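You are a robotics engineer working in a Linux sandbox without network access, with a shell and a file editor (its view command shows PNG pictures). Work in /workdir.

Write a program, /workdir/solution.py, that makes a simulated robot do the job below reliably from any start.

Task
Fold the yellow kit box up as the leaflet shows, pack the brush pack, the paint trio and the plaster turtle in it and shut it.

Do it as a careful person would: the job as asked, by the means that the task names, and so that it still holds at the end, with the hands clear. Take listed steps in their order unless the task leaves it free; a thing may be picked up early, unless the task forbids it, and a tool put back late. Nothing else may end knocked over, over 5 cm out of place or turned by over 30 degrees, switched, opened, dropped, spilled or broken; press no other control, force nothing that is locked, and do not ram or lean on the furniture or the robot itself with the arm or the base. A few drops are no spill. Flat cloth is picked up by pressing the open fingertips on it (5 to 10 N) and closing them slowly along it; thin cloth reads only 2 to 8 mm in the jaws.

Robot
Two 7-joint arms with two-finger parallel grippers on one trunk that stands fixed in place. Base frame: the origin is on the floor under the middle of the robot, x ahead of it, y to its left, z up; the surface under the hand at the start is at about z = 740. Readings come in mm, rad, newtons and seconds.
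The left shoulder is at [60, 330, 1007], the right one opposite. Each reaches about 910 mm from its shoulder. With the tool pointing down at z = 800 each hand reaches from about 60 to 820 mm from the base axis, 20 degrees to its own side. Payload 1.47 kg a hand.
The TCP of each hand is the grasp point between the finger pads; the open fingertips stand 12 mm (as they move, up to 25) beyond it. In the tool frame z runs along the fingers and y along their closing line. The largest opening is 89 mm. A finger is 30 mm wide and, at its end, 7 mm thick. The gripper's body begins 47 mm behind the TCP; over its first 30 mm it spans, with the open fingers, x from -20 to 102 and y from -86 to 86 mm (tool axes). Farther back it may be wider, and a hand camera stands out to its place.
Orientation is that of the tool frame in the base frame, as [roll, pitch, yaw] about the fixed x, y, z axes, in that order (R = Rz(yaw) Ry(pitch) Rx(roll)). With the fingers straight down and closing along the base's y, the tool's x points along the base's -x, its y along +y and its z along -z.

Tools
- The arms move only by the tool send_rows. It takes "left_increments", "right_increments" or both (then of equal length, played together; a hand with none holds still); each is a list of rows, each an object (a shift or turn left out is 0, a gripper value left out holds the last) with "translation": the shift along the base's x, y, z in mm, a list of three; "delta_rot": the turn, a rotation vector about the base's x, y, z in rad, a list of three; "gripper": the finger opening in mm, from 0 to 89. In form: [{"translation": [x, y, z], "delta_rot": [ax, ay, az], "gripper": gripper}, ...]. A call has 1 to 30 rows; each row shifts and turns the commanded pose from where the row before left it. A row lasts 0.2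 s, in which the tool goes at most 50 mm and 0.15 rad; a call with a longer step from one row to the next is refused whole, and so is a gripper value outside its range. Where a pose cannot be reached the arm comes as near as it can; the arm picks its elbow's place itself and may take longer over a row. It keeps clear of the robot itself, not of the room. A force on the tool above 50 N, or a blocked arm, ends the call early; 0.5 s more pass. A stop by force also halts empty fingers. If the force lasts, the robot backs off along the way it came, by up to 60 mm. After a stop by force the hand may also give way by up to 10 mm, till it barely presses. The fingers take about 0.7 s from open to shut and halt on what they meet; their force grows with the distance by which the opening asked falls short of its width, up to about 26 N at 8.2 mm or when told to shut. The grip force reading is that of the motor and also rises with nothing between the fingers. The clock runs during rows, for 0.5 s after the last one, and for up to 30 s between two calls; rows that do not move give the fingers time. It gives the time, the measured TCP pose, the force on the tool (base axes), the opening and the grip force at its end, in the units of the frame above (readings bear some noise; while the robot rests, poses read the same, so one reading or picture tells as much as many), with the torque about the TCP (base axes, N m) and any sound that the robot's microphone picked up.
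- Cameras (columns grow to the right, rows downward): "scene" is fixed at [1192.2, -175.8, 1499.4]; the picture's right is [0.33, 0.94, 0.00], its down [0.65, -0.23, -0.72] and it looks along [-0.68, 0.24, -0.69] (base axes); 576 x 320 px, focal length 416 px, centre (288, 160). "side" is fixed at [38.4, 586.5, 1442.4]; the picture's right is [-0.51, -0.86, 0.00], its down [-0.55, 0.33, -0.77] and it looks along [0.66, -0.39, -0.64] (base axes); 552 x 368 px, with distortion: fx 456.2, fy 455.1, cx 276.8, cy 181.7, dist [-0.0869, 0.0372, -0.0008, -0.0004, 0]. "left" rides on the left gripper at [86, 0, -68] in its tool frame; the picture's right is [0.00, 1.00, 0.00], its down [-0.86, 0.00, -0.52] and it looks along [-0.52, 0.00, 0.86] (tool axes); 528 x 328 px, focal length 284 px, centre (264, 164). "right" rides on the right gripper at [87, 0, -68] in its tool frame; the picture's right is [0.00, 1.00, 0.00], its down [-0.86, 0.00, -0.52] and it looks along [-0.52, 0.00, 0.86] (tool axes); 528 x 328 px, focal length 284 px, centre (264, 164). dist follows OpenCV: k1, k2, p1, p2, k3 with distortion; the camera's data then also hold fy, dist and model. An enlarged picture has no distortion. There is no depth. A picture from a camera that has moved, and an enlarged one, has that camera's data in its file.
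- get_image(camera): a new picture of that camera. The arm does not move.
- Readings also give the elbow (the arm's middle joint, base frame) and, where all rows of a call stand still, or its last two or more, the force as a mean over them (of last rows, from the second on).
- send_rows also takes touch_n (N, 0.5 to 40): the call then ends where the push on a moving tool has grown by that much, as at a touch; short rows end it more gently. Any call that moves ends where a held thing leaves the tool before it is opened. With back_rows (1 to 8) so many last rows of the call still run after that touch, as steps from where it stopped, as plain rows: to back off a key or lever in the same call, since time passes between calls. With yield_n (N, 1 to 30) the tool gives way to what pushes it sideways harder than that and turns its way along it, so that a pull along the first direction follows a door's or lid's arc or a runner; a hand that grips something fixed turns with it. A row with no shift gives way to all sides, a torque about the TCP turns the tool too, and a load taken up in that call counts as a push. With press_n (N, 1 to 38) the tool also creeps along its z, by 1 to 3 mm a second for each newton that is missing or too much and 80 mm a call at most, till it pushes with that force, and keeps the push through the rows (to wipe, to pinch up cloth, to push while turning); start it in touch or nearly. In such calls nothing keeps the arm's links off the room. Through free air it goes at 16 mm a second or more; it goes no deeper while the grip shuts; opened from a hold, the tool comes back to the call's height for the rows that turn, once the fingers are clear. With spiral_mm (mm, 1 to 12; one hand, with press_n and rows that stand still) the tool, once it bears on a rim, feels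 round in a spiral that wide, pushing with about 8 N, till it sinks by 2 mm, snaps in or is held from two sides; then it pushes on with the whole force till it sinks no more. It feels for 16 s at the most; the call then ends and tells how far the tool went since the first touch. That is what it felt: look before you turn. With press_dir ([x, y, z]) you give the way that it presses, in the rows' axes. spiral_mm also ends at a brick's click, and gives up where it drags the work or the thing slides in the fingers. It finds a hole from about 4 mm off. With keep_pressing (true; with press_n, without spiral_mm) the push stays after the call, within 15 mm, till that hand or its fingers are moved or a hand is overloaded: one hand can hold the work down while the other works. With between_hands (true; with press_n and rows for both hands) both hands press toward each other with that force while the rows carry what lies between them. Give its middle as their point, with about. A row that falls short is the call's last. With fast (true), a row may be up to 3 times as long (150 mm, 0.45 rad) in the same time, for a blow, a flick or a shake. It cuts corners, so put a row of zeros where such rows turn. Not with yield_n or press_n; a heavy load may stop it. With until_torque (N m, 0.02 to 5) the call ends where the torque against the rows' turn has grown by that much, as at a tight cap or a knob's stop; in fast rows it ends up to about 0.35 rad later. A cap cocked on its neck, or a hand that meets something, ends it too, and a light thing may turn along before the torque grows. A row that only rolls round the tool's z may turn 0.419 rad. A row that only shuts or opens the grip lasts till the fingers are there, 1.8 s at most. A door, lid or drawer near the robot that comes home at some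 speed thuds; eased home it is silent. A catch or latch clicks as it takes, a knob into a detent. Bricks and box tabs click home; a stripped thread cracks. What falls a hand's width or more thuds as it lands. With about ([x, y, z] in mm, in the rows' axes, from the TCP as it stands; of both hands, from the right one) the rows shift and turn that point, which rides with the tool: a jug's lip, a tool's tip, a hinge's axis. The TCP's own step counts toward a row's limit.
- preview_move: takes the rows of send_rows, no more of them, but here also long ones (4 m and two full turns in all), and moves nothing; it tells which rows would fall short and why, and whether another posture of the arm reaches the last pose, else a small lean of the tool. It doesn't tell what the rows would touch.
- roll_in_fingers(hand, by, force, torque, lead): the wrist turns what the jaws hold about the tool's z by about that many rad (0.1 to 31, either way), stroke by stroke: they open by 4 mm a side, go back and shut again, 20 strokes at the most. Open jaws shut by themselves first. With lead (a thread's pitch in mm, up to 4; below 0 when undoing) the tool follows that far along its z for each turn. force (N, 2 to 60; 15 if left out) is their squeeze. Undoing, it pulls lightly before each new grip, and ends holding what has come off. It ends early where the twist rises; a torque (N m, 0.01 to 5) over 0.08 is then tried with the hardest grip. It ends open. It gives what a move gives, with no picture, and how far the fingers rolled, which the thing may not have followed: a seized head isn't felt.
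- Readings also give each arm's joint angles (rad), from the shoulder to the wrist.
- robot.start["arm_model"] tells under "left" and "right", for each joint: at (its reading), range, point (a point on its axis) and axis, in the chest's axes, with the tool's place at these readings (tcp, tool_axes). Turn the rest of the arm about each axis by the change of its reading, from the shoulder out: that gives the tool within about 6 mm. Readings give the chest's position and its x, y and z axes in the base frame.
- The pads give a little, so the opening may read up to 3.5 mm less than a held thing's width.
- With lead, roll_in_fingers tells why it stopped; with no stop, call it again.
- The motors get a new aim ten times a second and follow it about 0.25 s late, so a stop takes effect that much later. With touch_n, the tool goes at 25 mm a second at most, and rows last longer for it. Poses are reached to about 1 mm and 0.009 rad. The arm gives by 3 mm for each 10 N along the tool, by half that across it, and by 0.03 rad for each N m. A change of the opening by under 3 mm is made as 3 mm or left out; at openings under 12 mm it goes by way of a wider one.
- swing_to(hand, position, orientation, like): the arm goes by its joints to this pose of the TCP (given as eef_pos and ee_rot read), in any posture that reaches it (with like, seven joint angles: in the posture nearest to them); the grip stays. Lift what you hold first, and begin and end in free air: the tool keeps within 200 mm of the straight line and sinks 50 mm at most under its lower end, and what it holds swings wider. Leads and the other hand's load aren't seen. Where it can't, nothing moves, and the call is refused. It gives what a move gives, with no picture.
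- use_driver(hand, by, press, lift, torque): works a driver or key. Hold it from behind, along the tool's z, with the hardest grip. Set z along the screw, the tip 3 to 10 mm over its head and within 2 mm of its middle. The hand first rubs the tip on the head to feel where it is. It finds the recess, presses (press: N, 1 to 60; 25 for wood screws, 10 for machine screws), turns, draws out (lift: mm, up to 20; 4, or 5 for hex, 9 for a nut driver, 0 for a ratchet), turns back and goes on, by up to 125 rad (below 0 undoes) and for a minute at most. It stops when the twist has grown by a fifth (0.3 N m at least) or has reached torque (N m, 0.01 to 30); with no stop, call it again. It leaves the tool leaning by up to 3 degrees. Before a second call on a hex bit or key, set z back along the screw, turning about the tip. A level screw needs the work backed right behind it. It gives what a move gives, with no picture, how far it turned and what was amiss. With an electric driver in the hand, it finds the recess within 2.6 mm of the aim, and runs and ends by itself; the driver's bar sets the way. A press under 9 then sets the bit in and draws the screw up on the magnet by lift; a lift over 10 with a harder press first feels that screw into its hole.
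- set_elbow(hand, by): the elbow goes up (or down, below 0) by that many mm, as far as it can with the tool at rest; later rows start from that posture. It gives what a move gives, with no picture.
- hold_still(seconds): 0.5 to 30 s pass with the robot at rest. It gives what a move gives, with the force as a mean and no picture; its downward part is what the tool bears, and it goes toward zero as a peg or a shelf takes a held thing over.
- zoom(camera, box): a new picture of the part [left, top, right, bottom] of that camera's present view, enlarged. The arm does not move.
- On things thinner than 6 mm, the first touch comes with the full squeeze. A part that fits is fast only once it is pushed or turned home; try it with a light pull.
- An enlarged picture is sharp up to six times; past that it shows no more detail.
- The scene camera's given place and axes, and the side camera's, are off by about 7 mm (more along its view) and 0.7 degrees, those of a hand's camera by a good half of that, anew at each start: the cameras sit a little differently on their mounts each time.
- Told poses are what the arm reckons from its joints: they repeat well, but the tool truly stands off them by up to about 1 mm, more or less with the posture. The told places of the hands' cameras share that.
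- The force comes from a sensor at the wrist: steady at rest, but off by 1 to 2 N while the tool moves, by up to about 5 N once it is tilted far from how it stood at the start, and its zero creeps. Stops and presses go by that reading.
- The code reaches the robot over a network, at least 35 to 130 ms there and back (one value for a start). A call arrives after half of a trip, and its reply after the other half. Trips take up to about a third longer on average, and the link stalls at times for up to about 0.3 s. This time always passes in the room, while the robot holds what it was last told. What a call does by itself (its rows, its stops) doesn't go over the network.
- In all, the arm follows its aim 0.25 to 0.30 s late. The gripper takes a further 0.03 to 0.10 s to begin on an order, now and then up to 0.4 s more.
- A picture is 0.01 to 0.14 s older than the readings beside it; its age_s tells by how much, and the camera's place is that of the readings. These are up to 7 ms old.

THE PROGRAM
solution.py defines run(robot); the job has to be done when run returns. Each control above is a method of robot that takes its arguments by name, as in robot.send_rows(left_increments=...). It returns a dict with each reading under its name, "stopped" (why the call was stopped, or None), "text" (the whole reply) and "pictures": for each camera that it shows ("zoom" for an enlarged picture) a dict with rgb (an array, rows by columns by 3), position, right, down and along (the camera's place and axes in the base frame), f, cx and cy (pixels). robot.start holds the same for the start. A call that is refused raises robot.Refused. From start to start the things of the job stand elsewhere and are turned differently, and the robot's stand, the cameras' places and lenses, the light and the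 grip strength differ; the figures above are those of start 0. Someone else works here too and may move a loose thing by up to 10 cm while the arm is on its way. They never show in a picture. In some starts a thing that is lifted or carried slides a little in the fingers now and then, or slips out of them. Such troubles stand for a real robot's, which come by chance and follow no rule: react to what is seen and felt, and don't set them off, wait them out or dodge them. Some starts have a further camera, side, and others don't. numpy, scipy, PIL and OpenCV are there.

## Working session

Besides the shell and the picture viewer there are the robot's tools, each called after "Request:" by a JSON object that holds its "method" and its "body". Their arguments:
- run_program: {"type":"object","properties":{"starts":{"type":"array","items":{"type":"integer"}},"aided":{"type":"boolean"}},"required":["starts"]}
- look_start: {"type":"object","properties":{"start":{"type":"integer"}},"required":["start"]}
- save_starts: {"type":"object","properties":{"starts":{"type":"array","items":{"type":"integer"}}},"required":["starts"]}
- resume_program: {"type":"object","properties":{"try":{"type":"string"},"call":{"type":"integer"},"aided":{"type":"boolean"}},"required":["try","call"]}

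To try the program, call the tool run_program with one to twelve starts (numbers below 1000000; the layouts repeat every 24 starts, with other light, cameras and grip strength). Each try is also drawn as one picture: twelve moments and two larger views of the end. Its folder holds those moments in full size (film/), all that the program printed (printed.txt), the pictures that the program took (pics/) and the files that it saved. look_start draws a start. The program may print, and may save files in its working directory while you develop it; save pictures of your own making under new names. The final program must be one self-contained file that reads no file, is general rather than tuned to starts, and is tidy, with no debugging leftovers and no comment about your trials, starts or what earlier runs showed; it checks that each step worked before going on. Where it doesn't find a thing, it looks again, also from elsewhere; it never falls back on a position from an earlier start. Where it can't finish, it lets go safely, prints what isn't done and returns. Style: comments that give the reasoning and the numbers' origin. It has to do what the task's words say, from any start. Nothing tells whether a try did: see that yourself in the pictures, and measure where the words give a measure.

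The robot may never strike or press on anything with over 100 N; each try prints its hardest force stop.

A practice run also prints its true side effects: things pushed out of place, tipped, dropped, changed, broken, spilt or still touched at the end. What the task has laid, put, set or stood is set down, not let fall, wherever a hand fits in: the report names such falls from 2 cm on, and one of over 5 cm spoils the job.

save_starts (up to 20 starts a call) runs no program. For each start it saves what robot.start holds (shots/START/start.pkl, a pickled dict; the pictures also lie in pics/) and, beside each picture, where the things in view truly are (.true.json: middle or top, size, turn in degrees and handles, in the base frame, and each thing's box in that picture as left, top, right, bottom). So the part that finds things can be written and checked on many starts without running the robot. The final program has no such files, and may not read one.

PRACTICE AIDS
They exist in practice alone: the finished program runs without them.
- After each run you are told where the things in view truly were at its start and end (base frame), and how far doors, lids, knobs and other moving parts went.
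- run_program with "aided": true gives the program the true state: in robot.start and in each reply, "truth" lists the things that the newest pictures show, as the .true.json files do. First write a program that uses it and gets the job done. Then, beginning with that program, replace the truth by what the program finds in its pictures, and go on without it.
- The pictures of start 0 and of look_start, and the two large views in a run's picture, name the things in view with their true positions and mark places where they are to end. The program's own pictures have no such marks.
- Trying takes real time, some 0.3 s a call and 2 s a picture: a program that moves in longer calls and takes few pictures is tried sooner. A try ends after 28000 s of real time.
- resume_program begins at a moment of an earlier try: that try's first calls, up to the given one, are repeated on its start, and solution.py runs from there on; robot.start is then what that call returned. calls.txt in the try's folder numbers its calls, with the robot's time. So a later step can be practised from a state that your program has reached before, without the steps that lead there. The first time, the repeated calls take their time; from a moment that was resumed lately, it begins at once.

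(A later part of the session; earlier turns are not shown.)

```bash
cd /workdir && cat p_see.py
```

```text
def mirrored(outline, sx, sy):
    return [(sx * X, sy * Y) for X, Y in outline]


def panels():
    """The flat blank: name -> (parent, a point on the crease, the way out from the crease, outline)."""
    def both(half):
        return half + mirrored(half, 1, -1)[::-1]
    ear = [(54.4, 88.5), (54.4, 131.5), (58, 135.3), (90.5, 135.3), (105, 111), (106.3, 88.5)]
    wing = [(-109.5, 82.5), (-111, 91), (-120, 105), (-134, 118), (-153, 129.4), (-188, 129.4), (-204.2, 82.5)]
    table = {'base': (None, (0, 0), (1, 0), both([(-52, 90.8), (52, 90.8)])),
             'front': ('base', (52, 0), (1, 0), both([(52, 88.5), (107.2, 88.5), (107.2, 10.5), (99, 6)])),
             'back': ('base', (-52, 0), (-1, 0), both([(-108.2, 88.5), (-52, 88.5)])),
             'lid': ('back', (-108.2, 0), (-1, 0), both([(-209.6, 82.5), (-108.2, 82.5)])),
             'tuck': ('lid', (-209.6, 0), (-1, 0), both([(-209.6, 78), (-240, 78), (-252, 73), (-260, 58)]))}
    for s in NAME:
        for name, parent, Y, outline in (
                ('front ear', 'front', 88.5, ear), ('back ear', 'back', 88.5, mirrored(ear, -1, 1)), ('wing', 'lid', 82.5, wing),
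                ('outer', 'base', 90.8, [(-52, 90.8), (52, 90.8), (52, 146.8), (-52, 146.8)]),
                ('top', ('outer', s), 146.8, [(-49.5, 146.8), (49.5, 146.8), (49.5, 151.7), (-49.5, 151.7)]),
                ('inner', ('top', s), 151.7, [(-49.3, 151.7), (49.3, 151.7), (46.7, 205.3), (-46.7, 205.3)])):
            table[name, s] = parent, (0, s * Y), (0, s), mirrored(outline, 1, s)
    return table


PANELS = panels()


def folded(angles):
    """The corners of each panel in the box's frame, with the creases at these angles."""
    placed, parts = {None: (np.eye(3), np.array([0, 0, CARD / 2]))}, []
    for name, (parent, crease, out, outline) in PANELS.items():
        R, t = placed[parent]
        bend = cv2.Rodrigues(np.radians(angles.get(name, 0.)) * np.array([out[1], -out[0], 0.]))[0]
        pivot = np.array([*crease, 0.])
        R, t = placed[name] = R @ bend, t + R @ (pivot - bend @ pivot)
        parts.append(np.array(outline) @ R[:, :2].T + t)
    return parts


def ring(X, Y, Z, a, b=None):
    t = np.arange(0, 360, 30)
    return np.c_[X + a * cos(t), Y + (b or a) * sin(t), np.full(12, Z)]


def ball(X, Y, Z, a, b, c):
    return np.vstack([ring(X, Y, Z + c * sin(t), a * cos(t), b * cos(t)) for t in (-35, 0, 35, 70)])


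BRUSH, PAINT, TURTLE = 'brush pack', 'paint trio', 'plaster turtle'
SOLIDS = {BRUSH: [np.array([(X, Y, Z) for X in (-57.5, 57.5) for Y in (-11, 11) for Z in (0, 16)])],
          PAINT: [np.vstack([ring(X, 0, 0, 10), ring(X, 0, 18, 11)]) for X in (-26, 0, 26)],
          TURTLE: [ball(0, 0, 8, 22, 19, 11), ball(27.5, 0, 7, 7.5, 6.5, 6)]
          + [ball(X, Y, 4, 6, 6, 4) for X in (-13, 13) for Y in (-18, 18)]}


class View:
    """A picture of a hand's camera, sorted into colours."""

    def __init__(self, side, picture, fix):
        self.side, self.picture = side, picture
        self.correct(fix)
        rgb = picture['rgb'].astype(np.float32)
        self.warmth = 2 * rgb[..., 0] - rgb[..., 1] - rgb[..., 2]
        R, G, B = cv2.split(cv2.GaussianBlur(rgb, (0, 0), .7) + 4)
        r, b = np.log(R / G), np.log(B / G)
        self.lit = lit = R + G + B > 130
        dim = R + G + B > 65
        self.yellow = dim & (b < -.6) & (r > .02) & (r < .55)
        self.table = lit & (r + b < -.2) & (r < -.05) & (r > -.5) & (b > -.45) & (b < .02)
        self.blue = (B > 40) & (b > .35) & (r < -.25)
        self.red = (R > 50) & (r > .65)
        self.green = dim & (r < -.55) & (b < -.25)
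        shade = np.median(G[self.table]) if self.table.sum() > 500 else 110
        self.card = np.float32(1.3 * self.yellow - .7 * self.table - .3 * (lit | self.yellow))
        self.white = (np.abs(r + b) < .3) & (r > -.12) & (r < .2) & (R > 1.1 * shade)

    def correct(self, fix):
        axes = np.column_stack([self.picture[k] for k in ('right', 'down', 'along')])
        self.eye, self.axes = self.picture['position'] + axes @ fix[:3], axes @ Rot.from_rotvec(np.radians(fix[3:])).as_matrix()
        self.f, self.centre = self.picture['f'], np.array([self.picture['cx'], self.picture['cy']]) - .5

    def project(self, points):
        p = (points - self.eye) @ self.axes
        return self.centre + self.f * p[..., :2] / np.maximum(p[..., 2:], 10)

    def cast(self, pixel, Z):
        ray = self.axes @ np.r_[(pixel - self.centre) / self.f, 1]
        return self.eye + ray * (TABLE + Z - self.eye[2]) / min(ray[2], -1e-6)

    def sample(self, image, pixels, blend=cv2.INTER_LINEAR):
        return cv2.remap(image.astype(np.float32), pixels.astype(np.float32), None, blend, borderValue=np.nan)

    def silhouette(self, parts):
        mask = np.zeros(self.warmth.shape, np.uint8)
        for part in parts:
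            cv2.fillConvexPoly(mask, cv2.convexHull(np.int32(self.project(part) * 16)), 1, shift=4)
        return mask

    def stray(self, parts):
        """How much of the card's place in the picture shows the bare table."""
        inside = cv2.erode(self.silhouette(parts), np.ones((5, 5))) > 0
        return (inside & self.table).sum() / (inside.sum() + 2000)

    def edges(self, parts, reach):
        """Where the card's outline truly runs: (which rim points, the way outward in the picture, the pixels found)."""
        points, along, _ = rim(parts)
        pixels = self.project(points)
        normal = (self.project(points + along) - pixels)[:, ::-1] * [1, -1]
        normal /= np.linalg.norm(normal, axis=1, keepdims=True) + 1e-9

        def across(image, offsets):
            return self.sample(image, pixels[:, None] + normal[:, None] * np.asarray(offsets)[..., None])
        covered = across(self.silhouette(parts), [-5, -2.5, 2.5, 5])
        sign = np.where(covered[:, :2].sum(1) == 2, 1, -1)
        outline = np.abs(covered @ [1, 1, -1, -1]) == 2
        normal *= sign[:, None]
        offsets = np.arange(-reach, reach + .1, .5)
        drop = across(self.warmth, offsets - 1) - across(self.warmth, offsets + 1)
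        drop = np.nan_to_num(drop)
        weight = np.maximum(drop - .6 * drop.max(1, keepdims=True), 0) * (np.abs(offsets - offsets[drop.argmax(1), None]) < 2)
        at = weight @ offsets / (weight.sum(1) + 1e-9)
        yellow = across(self.yellow, at[:, None] + [-3, 3])
        good = outline & (drop.max(1) > 40) & (np.abs(at) < reach - .7) & (yellow[:, 0] > .5) & (yellow[:, 1] < .5)
        return good, normal[good], (pixels + normal * at[:, None])[good]


def rim_weights():
    """Points every 5 mm along the panels' edges, as weights on their corners; likewise the edges' and the faces' directions."""
    rows, first = [], 0
    total = sum(len(p[3]) for p in PANELS.values())
    for *_, outline in PANELS.values():
        corner = np.eye(total)[first:first + len(outline)]
        first += len(outline)
        for i in range(len(outline)):
            length = np.linalg.norm(np.subtract(outline[i], outline[i - 1]))
            for d in np.arange(3, length - 2.5, 5):
                along = (corner[i] - corner[i - 1]) / length
                rows.append([corner[i - 1] + d * along, along, corner[i] - corner.mean(0)])
    return np.swapaxes(rows, 0, 1)


RIM = rim_weights()


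def rim(parts):
    points, along, out = RIM @ np.vstack(parts)
    face = np.cross(along, out)
    return points, along, face / np.linalg.norm(face, axis=1, keepdims=True)


def placed(parts, pose, Z=0):
    R = Rot.from_euler('z', pose[2], degrees=True).as_matrix()
    return [part @ R.T + [pose[0], pose[1], TABLE + Z] for part in parts]


def climb(score, x, steps, rounds):
    """Raise score(x) one number at a time, in steps that are halved from round to round."""
    x, best = np.array(x, float), score(x)
    for k in range(rounds):
        for _ in range(8):
            before = best
            for step in np.diag(steps)[np.nonzero(steps)] / 2 ** k:
                for trial in (x + step, x - step):
                    value = score(trial)
                    if value > best:
                        x, best = trial, value
                        break
            if best == before:
                break
    return x, best


def fit_edges(views, parts_of, x, slack, fixes_of=None, reaches=(7, 4, 3)):
    """Least squares on the card's outline; x may leave its first value by about `slack`. Gives x, its errors and the edge count."""
    first = x = np.array(x, float)
    for reach in reaches:
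        def prepare(x):
            if fixes_of:
                for view in views:
                    view.correct(fixes_of(x)[view.side])
            return parts_of(x)
        parts = prepare(x)
        found = [view.edges(parts, reach) for view in views]

        def misfit(x):
            points, _, face = rim(prepare(x))
            out = []
            for view, (good, normal, pixels) in zip(views, found):
                faces = [((view.project(points[good] + k * CARD * face[good]) - pixels) * normal).sum(1) for k in (-.5, .5)]
                out.append(np.maximum(*faces))
            out = np.concatenate(out)
            return np.r_[.5 * out / (1 + (out / (reach / 4)) ** 2) ** .45, (x - first) / slack]
        fit = least_squares(misfit, x, diff_step=None, method='trf', x_scale=slack, max_nfev=12)
        x = fit.x
    prepare(x)
    return x, np.sqrt(np.diag(np.linalg.inv(fit.jac.T @ fit.jac))), fit.fun[:-len(x)]


CELL = 4
GRID = np.dstack([*np.meshgrid(np.arange(150, 1100., CELL), np.arange(-700, 700., CELL)), np.full((350, 238), TABLE)])


def plan(views, colour):
    """Which cells of the table some view shows in this colour."""
    return np.any([view.sample(getattr(view, colour), view.project(GRID)) > .5 for view in views], axis=0)


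def footprint(parts, origin=GRID[0, 0, :2], size=GRID.shape[:2]):
    mask = np.zeros(size, np.uint8)
    for part in parts:
        cv2.fillConvexPoly(mask, cv2.convexHull(np.int32((part[:, :2] - origin) / CELL * 16)), 1, shift=4)
    return mask


def find_blank(views):
    """The pose of the flat blank, by trying every heading; None if too little of it shows."""
    evidence = np.float32(plan(views, 'yellow')) - plan(views, 'table')
    evidence, best = np.pad(evidence, 70), (0, None)
    for yaw in range(-180, 180, 3):
        shape = np.float32(footprint(placed(folded({}), (0, 0, yaw)), -70 * CELL, (141, 141)))
        _, score, _, (column, row) = cv2.minMaxLoc(cv2.matchTemplate(evidence, shape, cv2.TM_CCORR) / shape.sum())
        best = max(best, (score, (*GRID[row, column, :2], yaw)), key=lambda b: b[0])
    return best[1] if best[0] > .6 else None


def find_thing(view, name, Z=0):
    """Where the thing may lie in this view: a list of (how well its shape fits, its pose), the best first."""
    if name == BRUSH:
        outlines = cv2.findContours(np.uint8(view.blue), cv2.RETR_EXTERNAL, cv2.CHAIN_APPROX_SIMPLE)[0]
        seed = cv2.drawContours(np.uint8(view.blue), outlines, -1, 1, cv2.FILLED)
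        evidence, least, most = np.float32(seed) - (view.table | view.yellow) * (seed == 0), 700, 7000
    elif name == PAINT:
        seed = view.red
        evidence, least, most = np.float32(2 * (view.red | view.green) + .5 * view.white) - view.table, 50, 900
    else:
        seed = view.white
        evidence, least, most = np.float32(seed) - (view.table | view.yellow), 900, 4000
    _, _, stats, centres = cv2.connectedComponentsWithStats(cv2.morphologyEx(np.uint8(seed), cv2.MORPH_CLOSE, np.ones((3, 3))))
    found = []
    for (*_, count), centre in zip(stats[1:], centres[1:]):
        spot = view.cast(centre, Z + 12)
        area = count * ((spot - view.eye) @ view.axes[:, 2] / view.f) ** 2
        if not least < area < most or np.linalg.norm(spot - view.eye) > 900:
            continue

        def score(pose):
            return cv2.sumElems(evidence * view.silhouette(placed(SOLIDS[name], pose, Z)))[0]
        lead = 26 if name == PAINT else 0
        starts = [(*(spot[:2] + turn2([lead, 0], yaw)), yaw) for yaw in range(0, 180 if name == BRUSH else 360, 15)]
        starts = sorted((climb(score, pose, [4, 4, 6], 1) for pose in starts), key=lambda c: -c[1])[:3]
        pose, best = max((climb(score, pose, [2, 2, 4], 3) for pose, _ in starts), key=lambda c: c[1])
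        # A true thing stands by itself: the table or the card shows all round it.
        shape = view.silhouette(placed(SOLIDS[name], pose, Z))
        around = cv2.dilate(shape, np.ones((15, 15))) > cv2.dilate(shape, np.ones((5, 5)))
        if around.any():
            apart = np.maximum(view.table | view.yellow, .6 * (view.blue | ~view.lit))[around].mean()
            found.append((best / shape.sum() * apart ** 2, Frame(*pose)))
    return sorted(found, key=lambda f: -f[0])
```

```bash
cd /workdir && cat p_look.py p_pack.py
```

```text
SHOULDER = {s: np.array([60., s * 330]) for s in NAME}
MIDDLE = np.array([-42., 0.])
SURVEY = [(470, 280, 330, 0, (-22, 0)), (620, 300, 300, 0, (-40, 0)), (540, 230, 330, 90, (0, -8))]
GOOD_FIT = {BRUSH: .5, PAINT: .3, TURTLE: .6}


def within_reach(s, way):
    """Lean the hand back toward its shoulder where it must: upright it reaches 720 mm, and 4.6 mm more for each degree."""
    out = way[:2] - SHOULDER[s]
    distance = np.linalg.norm(out)
    needed = np.clip((distance - 705 + .25 * max(way[2] - TABLE - 70, 0)) / 4.6, -90, 25)
    way[4:6] -= out / distance * max(needed + way[4:6] @ out / distance, 0)
    return way


def grown(mask, mm):
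    return cv2.distanceTransform(np.uint8(mask == 0), cv2.DIST_L2, 3) * CELL <= mm


class Watcher:
    """Keeps track of the table, the box and the things, by the hands' cameras."""

    def __init__(self, robot):
        self.robot, self.arms = robot, Arms(robot)
        self.fix = {s: np.zeros(6) for s in NAME}
        self.box, self.bent, self.locked, self.things = None, {}, {}, {}

    def note(self, *a):
        pass

    def view(self, s):
        return View(s, self.robot.get_image(camera=NAME[s])['pictures'][NAME[s]], self.fix[s])

    def survey(self, aside=0):
        views = []
        for X, Y, *rest in SURVEY:
            self.arms.both({s: [ROOM.way(s, X - aside / 2, Y + aside, *rest, 89)] for s in NAME})
            views += [self.view(s) for s in NAME]
        return views

    def take_bearings(self):
        a = self.arms
        for s in NAME:
            a.swing(s, ROOM.way(s, *SURVEY[0], 89))
        for aside in (0, 60, 120):
            far = self.survey(aside)
            pose = find_blank(far)
            if pose is not None and self.calibrate(far, pose):
                break
        else:
            raise Trouble('the flat blank was not found')
        for name in SOLIDS:
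            self.spot(name, far) or self.search(name)
        self.map_table(far)
        self.note('bearings', self.fix, self.edge, self.foot)

    def calibrate(self, far, pose):
        """Fit the blank's pose together with the cameras' errors of mounting; near views tell a shift from a turn."""
        a, views, middle = self.arms, list(far), Frame(*pose).out(MIDDLE)
        a.both({s: [ROOM.way(s, 450, 400, 260, 45, (0, 10), 89)] for s in NAME})
        for s in NAME:
            for Z, az in ((170, 75), (120, -20)):
                a.move(s, within_reach(s, Frame(*middle).way(s, 10 * cos(az), 10 * sin(az), Z, az, (-8, 12), 89)))
                views.append(self.view(s))
            a.move(s, ROOM.way(s, 450, 400, 200, 20, (0, 10), 89))
        flat = folded({})
        x = fit_edges(views, lambda x: placed(flat, x), np.r_[pose, np.zeros(12)], np.r_[30, 30, 10, [4, 4, 4, .4, .4, .4] * 2],
                      lambda x: {LEFT: x[3:9], RIGHT: x[9:]}, (12, 7, 4, 3))[0]
        self.box, self.fix = Frame(*x[:3]), {LEFT: x[3:9], RIGHT: x[9:]}
        self.note('calibrated', [view.stray(placed(flat, x)) for view in views])
        return all(view.stray(placed(flat, x)) < .02 for view in views)

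    def map_table(self, views):
        """Find the table's free part, its near edge and the foot of what stands behind the work."""
        green = plan(views, 'table')
        known = self.box_cells() | np.any([self.thing_cells(name) for name in self.things], axis=0)
        self.free = cv2.morphologyEx(np.uint8(green | grown(known, 20)), cv2.MORPH_CLOSE, np.ones((5, 5))) > 0
        xs, ys = GRID[0, :, 0], GRID[:, 0, 1]
        solid = cv2.morphologyEx(np.uint8(green), cv2.MORPH_OPEN, np.ones((3, 3)))
        self.edge = np.percentile(xs[solid[np.abs(ys) < 500].argmax(1)], 35) - CELL / 2
        self.free[:, xs < self.edge] = False
        behind = ~self.free[np.abs(ys) < 240].all(0) & (xs > self.edge + 200)
        self.foot = xs[behind].min(initial=xs[-1])

    def box_cells(self):
        return footprint(placed(folded({**self.bent, **self.locked}), (*self.box.xy, self.box.yaw))) > 0

    def thing_cells(self, name):
        return footprint(placed(SOLIDS[name], (*self.things[name].xy, self.things[name].yaw))) > 0

    def in_box(self, place):
        return bool(self.locked) and (np.abs(self.box.into(place.xy)) < [52, 86]).all()

    def spot(self, name, views):
        """Take the thing's place from the view that shows it best; False if none does."""
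        found = [(fit, place) for view in views for fit, place in find_thing(view, name)
                 if fit > GOOD_FIT[name] * (.4 if self.in_box(place) else 1)]
        if found:
            self.things[name] = max(found, key=lambda f: f[0])[1]
        self.note('spot', name, [(round(f[0], 2), f[1].xy, round(f[1].yaw)) for f in found][:3])
        return bool(found)

    def search(self, name):
        for s in NAME:
            self.arms.move(s, within_reach(s, self.arms.raised(s, z=240)))
        if not any(self.spot(name, self.survey(aside)) for aside in (0, 100, -80)):
            raise Trouble(f'the {name} was not found')
        self.arms.both({s: [self.rest(s)] for s in NAME})

    def rest(self, s):
        return ROOM.way(s, 430, 380, 230, 0, (0, 20), 0)

    def look_down(self):
        """See the flat blank with both hands."""
        above = Frame(*self.box.out(MIDDLE))
        self.arms.both({s: [within_reach(s, above.way(s, 0, 140, 200, 0, (-15, 5), 89))] for s in NAME})
        self.fit_box([self.view(s) for s in NAME])

    def look(self, s, *doubtful, X=0):
        """See the box from the side."""
        self.arms.move(s, within_reach(s, self.box.way(s, X, 170, 220, 90, g=89)))
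        self.fit_box([self.view(s)], doubtful)

    def look_in(self, s, *doubtful):
        """See the box from above its front wall."""
        self.arms.move(s, self.box.way(s, 0, 70, 235, 0, (0, 10), 89))
        view = self.view(s)
        self.fit_box([view], doubtful)
        return view

    def fit_box(self, views, doubtful=()):
        """Fit the box's pose and the angles of its bent creases; the doubtful ones may stand at any angle."""
        creases = list({**dict.fromkeys(doubtful), **self.bent})
        x = first = np.r_[self.box.xy, self.box.yaw, [self.bent.get(name, 0) for name in creases]]

        def parts_of(x):
            return placed(folded({**dict(zip(creases, x[3:])), **self.locked}), x)

        def score(x):
            parts = parts_of(x)
            return sum(cv2.sumElems(view.card * view.silhouette(parts))[0] for view in views) - np.abs(x - first)[3:].sum()

        def settle(x):
            x = climb(score, x, [8, 8, 4] + [0] * len(creases), 2)[0]
            for unit in np.eye(len(x))[3:3 + len(doubtful)]:
                x = max([x] + [x + unit * (t - x @ unit) for t in range(0, 171, 10)], key=score)
            x = climb(score, x, [4, 4, 2] + [16] * len(creases), 3)[0]
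            return x, max(view.stray(parts_of(x)) for view in views)
        x, stray = settle(x)
        if stray > .03:
            # It may have been moved: try all places within 12 cm.
            shifts = [np.r_[dx, dy, turn, np.zeros(len(creases))] for dx in range(-120, 121, 20) for dy in range(-120, 121, 20)
                      for turn in range(-45, 46, 15)]
            x, stray = min((x, stray), settle(first + max(shifts, key=lambda d: score(first + d))), key=lambda c: c[1])
        coarse = x
        x, error, misfit = fit_edges(views, parts_of, x, np.r_[5, 5, 3, [8] * len(creases)])
        self.box, self.bent = Frame(*x[:2], wrap(x[2])), dict(zip(creases, x[3:]))
        self.note('seen', views, first, doubtful, coarse, error, len(misfit), stray)


WIDTH = {BRUSH: 22, PAINT: 22, TURTLE: 48}
LOW = {BRUSH: 6, PAINT: 6, TURTLE: 2}
# X, Y, az and lean of the hand that sets it down in the box.
BERTH = {BRUSH: (25, -17, 90, (-6, 0)), PAINT: (-9, 55, 6, (10, -5)), TURTLE: (-14, 15, 0, (12, 0))}
NOD = {BRUSH: 0, PAINT: 8, TURTLE: 5}


class Lost(Exception):
    """A thing was missed or has slipped out of the fingers."""


class Packer(Folder):
    """Moves the three things."""

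    def hand_for(self, name):
        return self.paint_side * (-1 if name == TURTLE else 1)

    def grasp(self, name):
        """The way point for a grasp, and whether the thing then sits in the hand as the box needs it."""
        s, place = self.hand_for(name), self.things[name]
        out = place.xy - SHOULDER[s]
        bearing = np.degrees(np.arctan2(out[1], out[0]))
        az, other = sorted((wrap(place.yaw + half - bearing) for half in (0, 180)), key=lambda az: abs(az - s * 35))
        fits = True
        if name == TURTLE and abs(wrap(az + bearing - place.yaw)) < 90:
            fits = abs(other) < 140
            az = other if fits else az
        way = np.array([*place.xy, TABLE, az + bearing, *turn2([NOD[name], 0], az + bearing), 0, 0])
        leaned = within_reach(s, way.copy())
        fits &= np.abs(leaned - way).max() < 3
        return leaned, fits

    def hover(self, name):
        """Bring the hand over the thing, and follow it if it has moved."""
        s = self.hand_for(name)
        for _ in range(6):
            before = self.things[name]
            if self.in_box(before):
                raise Lost
            for Z in (80, 200):
                way = self.grasp(name)[0]
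                way[2], way[6] = TABLE + Z, 89
                self.arms.move(s, within_reach(s, way))
                if self.spot(name, [self.view(s)]):
                    break
            else:
                self.search(name)
            if Z == 80 and np.linalg.norm(self.things[name].xy - before.xy) < 15 and abs(sin(self.things[name].yaw - before.yaw)) < .3:
                return
        raise Trouble(f'the {name} does not stay in view')

    def pick(self, name):
        a, s, width = self.arms, self.hand_for(name), WIDTH[name]
        low = self.grasp(name)[0]
        along, across = turn2(low[4:6], -low[3])
        low[2] += LOW[name] + 8 * abs(sin(along)) + (width / 2 + 4) * abs(sin(across))
        low[6] = width + 20
        a.move(s, low + 35 * UP)
        aimed = self.things[name]
        if self.spot(name, [self.view(s)]) and np.linalg.norm(self.things[name].xy - aimed.xy) > 7:
            raise Lost
        self.lift(name, low)

    def lift(self, name, low):
        a, s, width = self.arms, self.hand_for(name), WIDTH[name]
        if not a.go({s: [low]}, step=12, touch_n=10) and a.measured(s)[2] > low[2] + 8:
            raise Lost
        a.move(s, *[a.raised(s, g=g) for g in (width + 8, width - 10, width - 10, width - 10)])
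        self.note('gripped', a.read(s, 'grip_width'), a.read(s, 'grip_force'), a.read(s, 'wrist_force'))
        self.holding, self.grip_z = name, a.at[s][2] - TABLE
        self.carry(name, a.raised(s, 28), step=15)

    def carry(self, name, *ways, step=30, **options):
        a, s = self.arms, self.hand_for(name)
        whole = a.go({s: ways}, step=step, carrying=True, **options)
        self.note('carried', a.read(s, 'grip_width'), a.read(s, 'wrist_force'), a.measured(s)[2] - TABLE)
        if a.read(s, 'grip_width') < WIDTH[name] - 6 or 'held thing' in (a.now['stopped'] or ''):
            self.holding, self.things[name] = None, Frame(*a.at[s][:2], a.at[s][3] + 180)
            raise Lost
        if not whole and not options:
            raise Trouble(f'the way with the {name} was blocked ({a.now["stopped"] or a.short_of})')

    def set_down(self, name):
        """Lower the thing till it stands, and open the fingers only a little."""
        a, s = self.arms, self.hand_for(name)
        self.carry(name, a.raised(s, z=self.grip_z), step=5, touch_n=3)
        a.move(s, *[a.raised(s, g=WIDTH[name] + 5)] * 3, a.raised(s, 26, g=WIDTH[name] + 5), step=12)
        self.holding = None

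    def room_for(self, name):
        """The cells where the thing is out of the way: of the hands beside the box, of the blank and of the others."""
        lane = np.abs(GRID[..., 1]) < 285
        if not self.bent:
            blank = placed(folded({}), (*self.box.xy, self.box.yaw))
            slide = [*(self.pivot() - self.box.out(MIDDLE)), 0]
            lane |= grown(footprint([np.r_[part, part + slide] for part in blank]), 25)
        return ~lane

    def parking_place(self, name, yaw):
        s = self.hand_for(name)
        others = np.any([self.thing_cells(other) for other in self.things if other != name], axis=0)
        good = self.room_for(name) & ~grown(~self.free, 20) & ~grown(others, 45)
        middle = int(80 / CELL)
        shape = footprint(placed(SOLIDS[name], (0, 0, yaw)), -80, (2 * middle + 1, 2 * middle + 1))
        good = cv2.erode(np.uint8(good), cv2.dilate(shape, np.ones((5, 5))), borderValue=0) > 0
        good &= np.linalg.norm(GRID[..., :2] - SHOULDER[s], axis=2) < 650
        if not good.any():
            raise Trouble(f'there is no room to put the {name} aside')
        return min(GRID[good][:, :2], key=lambda p: np.hypot(p[0] - 560, p[1] - s * 330))

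    def park(self, name):
        """Carry the thing to a free place, turned so that it is easy to take from there."""
        a, s = self.arms, self.hand_for(name)
        way, place = a.at[s].copy(), self.things[name]
        ahead = abs(wrap(way[3] - place.yaw)) > 90
        az = 0 if ahead or name != TURTLE else np.copysign(100, way[3])
        if np.abs(turn2(way[4:6], -way[3]) - [NOD[name], 0]).max() > 3:
            az = way[3]
        yaw = place.yaw + az - way[3]
        goal = self.parking_place(name, yaw)
        self.carry(name, np.r_[goal, way[2], az, turn2(way[4:6], az - way[3]), way[6:]])
        self.set_down(name)
        self.things[name] = Frame(*goal, yaw)
        a.move(s, a.raised(s, z=80))

    def let_loose(self, name):
        a, s = self.arms, self.hand_for(name)
        a.move(s, a.raised(s, g=min(a.at[s][6] + 12, 89)), within_reach(s, a.raised(s, z=90, g=min(a.at[s][6] + 12, 89))))

    def clear_table(self):
        self.paint_side = LEFT if self.things[PAINT].xy[1] > 0 else RIGHT
        self.holding = None

        def in_the_way(name):
            return (self.thing_cells(name) & ~self.room_for(name)).any()
        for name in sorted(SOLIDS, key=lambda name: -abs(self.things[name].xy[1])):
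            for _ in range(6):
                if not in_the_way(name):
                    break
                try:
                    self.hover(name)
                    self.pick(name)
                    self.park(name)
                except Lost:
                    self.let_loose(name)
                self.hover(name)
            else:
                raise Trouble(f'the {name} could not be put aside')
        self.arms.both({s: [self.rest(s)] for s in NAME})

    def stowed(self, name):
        """Whether the thing lies near its berth, with a gap along the walls for the tuck and the wings."""
        place, (X, Y, *_) = self.things[name], BERTH[name]
        outline = np.abs(self.box.into(place.out(np.vstack(SOLIDS[name])[:, :2])) + [4, 0])
        return np.linalg.norm(self.box.into(place.xy) - [X, self.hand_for(name) * Y]) < 20 and (outline < [52, 81]).all()

    def pack(self, name):
        a, s = self.arms, self.hand_for(name)
        X, Y, az, lean = BERTH[name]
        loose, mended = WIDTH[name] + 5, 0

        def way(X, Y, Z, g=WIDTH[name] - 10, turn=0):
            return self.box.way(s, X, Y, Z, az + turn, lean, g)
        a.move(-s, self.rest(-s))
        self.look_in(s)
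        for _ in range(8):
            try:
                if self.in_box(self.things[name]):
                    mended += 1
                    at = self.box.into(self.things[name].xy) * [1, s]
                    turn = np.clip(wrap(2 * (s * (self.things[name].yaw - self.box.yaw) - az)) / 2, -30, 30)
                    a.move(s, way(30, 140, 200, loose), way(30, 100, 90, loose), way(*at, 70, loose + 6, turn))
                    self.lift(name, way(*at, LOW[name] + CARD + 2, loose + 6, turn))
                else:
                    a.move(s, self.box.way(s, 30, 260, 200, g=89))
                    self.hover(name)
                    fits = self.grasp(name)[1]
                    self.pick(name)
                    if not fits:
                        self.park(name)
                        continue
                    self.carry(name, way(25, 200, 45), way(25, 170, 82), way(max(X, 5), 100, 82), way(X, Y, 82), way(X, Y, 55))
                self.carry(name, way(X, Y, 30), step=15)
                self.set_down(name)
            except Lost:
                pass
            out = max(s * self.box.into(a.at[s][:2])[1], 100)
            g = max(a.at[s][6], loose)
            a.move(s, a.raised(s, g=g), a.raised(s, z=max(a.at[s][2] - TABLE, 75), g=g), way(30, out, 90, g), way(30, out + 40, 200, g))
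            if not self.spot(name, [self.look_in(s)]) and self.in_box(self.things[name]):
                self.things[name] = Frame(*self.box.out([25, s * 200]), self.things[name].yaw)
            self.note('packed', name, self.box.into(self.things[name].xy), wrap(self.things[name].yaw - self.box.yaw), self.stowed(name))
            if self.in_box(self.things[name]) and (self.stowed(name) or mended == 2):
                return
        raise Trouble(f'the {name} could not be packed')
```

```bash
cd /workdir && cat vv.py; ls runs/063_start76/pics | head -60; sed -n 50,70p runs/063_start76/calls.txt | cut -c1-260; cat runs/063_start112/notes.txt | cut -c1-200
```

```text
import cv2,numpy as np,glob,sys
fs=[glob.glob(f'runs/{sys.argv[1]}*/pics/{int(n):03d}_*.png')[0] for n in sys.argv[2].split(',')]
ims=[cv2.imread(f) for f in fs]; c=min(3,len(ims)); ims+=[ims[0]*0]*(-len(ims)%c); cv2.imwrite('v/a.png',np.vstack([np.hstack(ims[i:i+c]) for i in range(0,len(ims),c)]))
000_left.json
000_left.png
000_right.json
000_right.png
000_scene.json
000_scene.png
000_side.json
000_side.png
005_left.json
005_left.png
006_right.json
006_right.png
008_left.json
008_left.png
009_right.json
009_right.png
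012_left.json
012_left.png
013_right.json
013_right.png
017_left.json
017_left.png
019_left.json
019_left.png
023_right.json
023_right.png
026_right.json
026_right.png
030_right.json
030_right.png
032_right.json
032_right.png
043_right.json
043_right.png
046_left.json
046_left.png
048_left.json
048_left.png
060_left.json
060_left.png
064_left.json
064_left.png
065_right.json
065_right.png
072_left.json
072_left.png
073_right.json
073_right.png
083_left.json
083_left.png
084_right.json
084_right.png
091_left.json
091_left.png
092_right.json
092_right.png
100_left.json
100_left.png
101_right.json
101_right.png
50 84.7 s send_rows
51 84.8 s get_image
52 85.0 s get_image
53 87.0 s send_rows
54 88.1 s send_rows
55 90.4 s send_rows
56 92.7 s send_rows
57 94.1 s send_rows
58 94.4 s get_image
59 94.6 s get_image
60 97.8 s send_rows
61 98.9 s send_rows
62 105.6 s send_rows
63 108.5 s send_rows
64 110.1 s send_rows
65 112.4 s send_rows
66 112.5 s get_image
67 112.7 s get_image
68 117.0 s send_rows
69 118.1 s send_rows
70 122.0 s send_rows
== 0 finding the blank and the things (call 0)
22 t35 calibrated [0.  0.  0.  0.  0.  0.  0.3 0.1 0.2 0. ] |  box=406,-30,0,154,0
22 t35 spot brush pack 0.81[ 619.6 -240.9]68 0.84[ 620.9 -241.2]68 0.54[ 624.4 -245.8]74 true [619.0, -242.0, 748.0] 68.0 0 |  box=406,-30,0,154,0
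22 t35 spot paint trio 0.57[ 475.  -298.6]87 0.60[ 474.9 -297.7]88 true [474.0, -299.0, 749.0] -92.0 0 |  box=406,-30,0,154,0
22 t35 spot plaster turtle 0.96[377.8 318. ]-20 0.97[379.  317.1]-18 true [383.0, 315.0, 749.0] -20.0 0 |  box=406,-30,0,154,0
22 t35 bearings {1: array([-4.3, -2. ,  4.7, -0.1,  0.5,  0.6]), -1: array([-0.1, -1.7, -4. ,  0.1, -0.1,  0.5])} 256.0 670.0 |  box=406,-30,0,154,0
== 1 making room (call 22)
24 t40 spot paint trio 0.70[ 474.9 -298.4]88 true [474.0, -299.0, 749.0] -92.0 0 |  box=406,-30,0,154,0
26 t42 spot paint trio 0.73[ 475.  -299.2]88 0.72[ 475.4 -299.1]88 true [474.0, -299.0, 749.0] -92.0 0 |  box=406,-30,0,154,0
28 t46 gripped 21.4 22.6 [0.7 0.4 0.2] |  box=406,-30,0,154,0
29 t47 carried 21.4 [ 0.4 -0.1  0.2] 34.1 |  box=406,-30,0,154,0
30 t50 carried 21.4 [ 0.9  0.6 -0.2] 34.0 |  box=406,-30,0,154,0
31 t52 carried 21.4 [ 0.4  0.4 -0.3] 6.4 |  box=406,-30,0,154,0
35 t56 spot paint trio 0.68[ 557.  -357.8]180 true [556.0, -359.0, 749.0] 0.0 0 |  box=406,-30,0,154,0
37 t60 spot brush pack 0.91[ 620.1 -241.6]68 true [619.0, -242.0, 748.0] 68.0 0 |  box=406,-30,0,154,0
39 t61 spot brush pack 0.91[ 620.4 -242.1]68 true [619.0, -242.0, 748.0] 68.0 0 |  box=406,-30,0,154,0
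41 t65 gripped 21.4 22.7 [ 0.1 -0.3  0.1] |  box=406,-30,0,154,0
42 t66 carried 21.4 [ 0.8  0.2 -0.9] 32.2 |  box=406,-30,0,154,0
43 t70 carried 21.4 [-0.5  0.5 -0.2] 32.7 |  box=406,-30,0,154,0
44 t71 carried 21.4 [ 0.2  0.1 -0.7] 4.9 |  box=406,-30,0,154,0
48 t76 spot brush pack 0.94[ 561.  -434.6]0 true [561.0, -436.0, 748.0] -180.0 0 |  box=406,-30,0,154,0
== 2 squaring the blank (call 49)
52 t80 seen [407.5 -29.9 153.6] ERR[ 1.5  0.1 -0.4] moved[-0.2  0.1 -0. ]  n=344 stray=0.000 |  box=406,-30,0,154,0
54 t84 press [-2.7  1.4  8.8] [-3.2 -0.7  9.6] 0.0 |  box=407,-30,0,154,0
56 t88 stroke [382.4  18.7] 153.6 |  box=388,12,0,154,0
59 t89 seen [389.3  12.4 153.7] ERR[ 1.3  0.4 -0.3] moved[ 6.9 -6.3  0.1]  n=347 stray=0.000 |  box=388,12,0,154,0
61 t92 press [-1.   0.9  6.7] [-3.5 -0.8  9.4] -77.1 |  box=388,12,0,154,0
63 t100 stroke [422.7  47. ] 76.6 |  box=441,10,0,110,0
66 t102 seen [441.8  11.1 110.5] ERR[0.8 1.1 0.5] moved[ 19.  -35.9  33.9]  n=270 stray=0.001 |  box=441,10,0,110,0
68 t105 press [-2.   0.3  5.7] [-2.9 -0.6  9. ] 0.0 |  box=441,10,0,110,0
70 t109 stroke [395.3  49.3] 110.5 |  box=408,42,0,110,0
73 t111 seen [408.1  43.  110.4] ERR[0.1 1.  0.4] moved[12.9 -6.4 -0.1]  n=287 stray=0.001 |  box=408,42,0,110,0
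75 t114 press [-2.4  2.2  6.7] [-3.7 -1.1 12.4] -33.8 |  box=408,42,0,110,0
77 t119 stroke [419.7  40.9] 76.6 |  box=420,42,0,85,0
80 t121 seen [420.6  42.8  85.5] ERR[0.6 0.8 0.5] moved[0.9 1.9 8.9]  n=344 stray=0.001 |  box=420,42,0,85,0
82 t125 press [-2.5  2.1 10.6] [-2.6 -0.9  7.7] -90.5 |  box=420,42,0,85,0
   STOP 83 stopped in row 8 (left hand): the force on the tool passed its limit at 50 N (the readings are from after the 
ERR 2 squaring the blank ['align:655', 'stroke:685', 'both:158'] Trouble('a move was cut short (stopped in row 8 (left hand): the force on the tool passed its limit at 50 N (the readings are from afte
```

View /workdir/runs/063_start76/film.png

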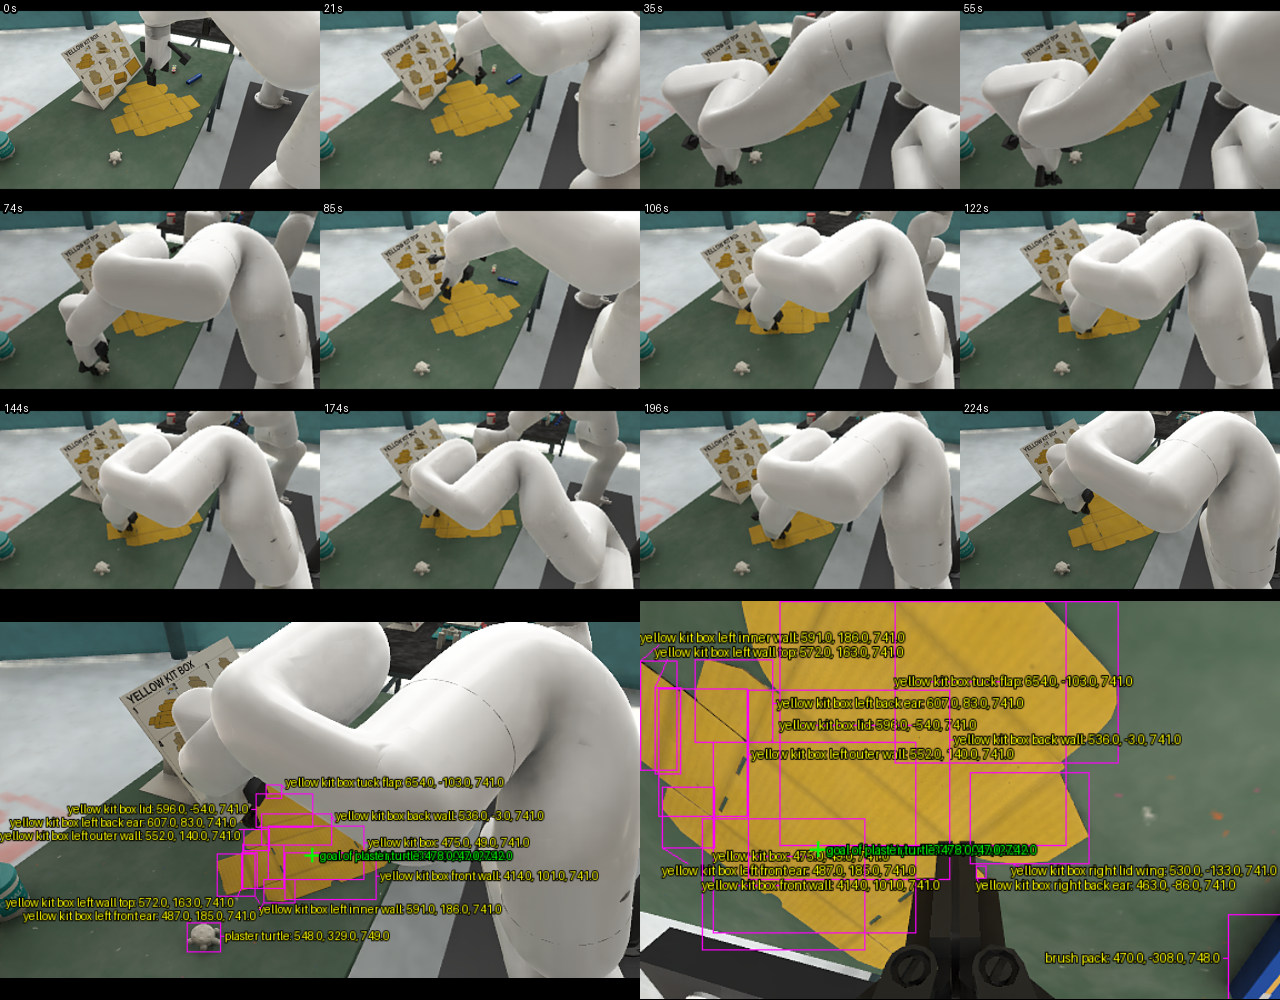

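```bash
cd /workdir; cat runs/063_start112/printed.txt | cut -c1-600; ls runs/063_start112/film
```

```text
ERR 2 squaring the blank ['align:655', 'stroke:685', 'both:158'] Trouble('a move was cut short (stopped in row 8 (left hand): the force on the tool passed its limit at 50 N (the readings are from after the stop); the commanded pose is now the measured one)')
00_0s.png
01_14s.png
02_25s.png
03_32s.png
04_46s.png
05_59s.png
06_71s.png
07_83s.png
08_97s.png
09_104s.png
10_118s.png
11_127s.png
```

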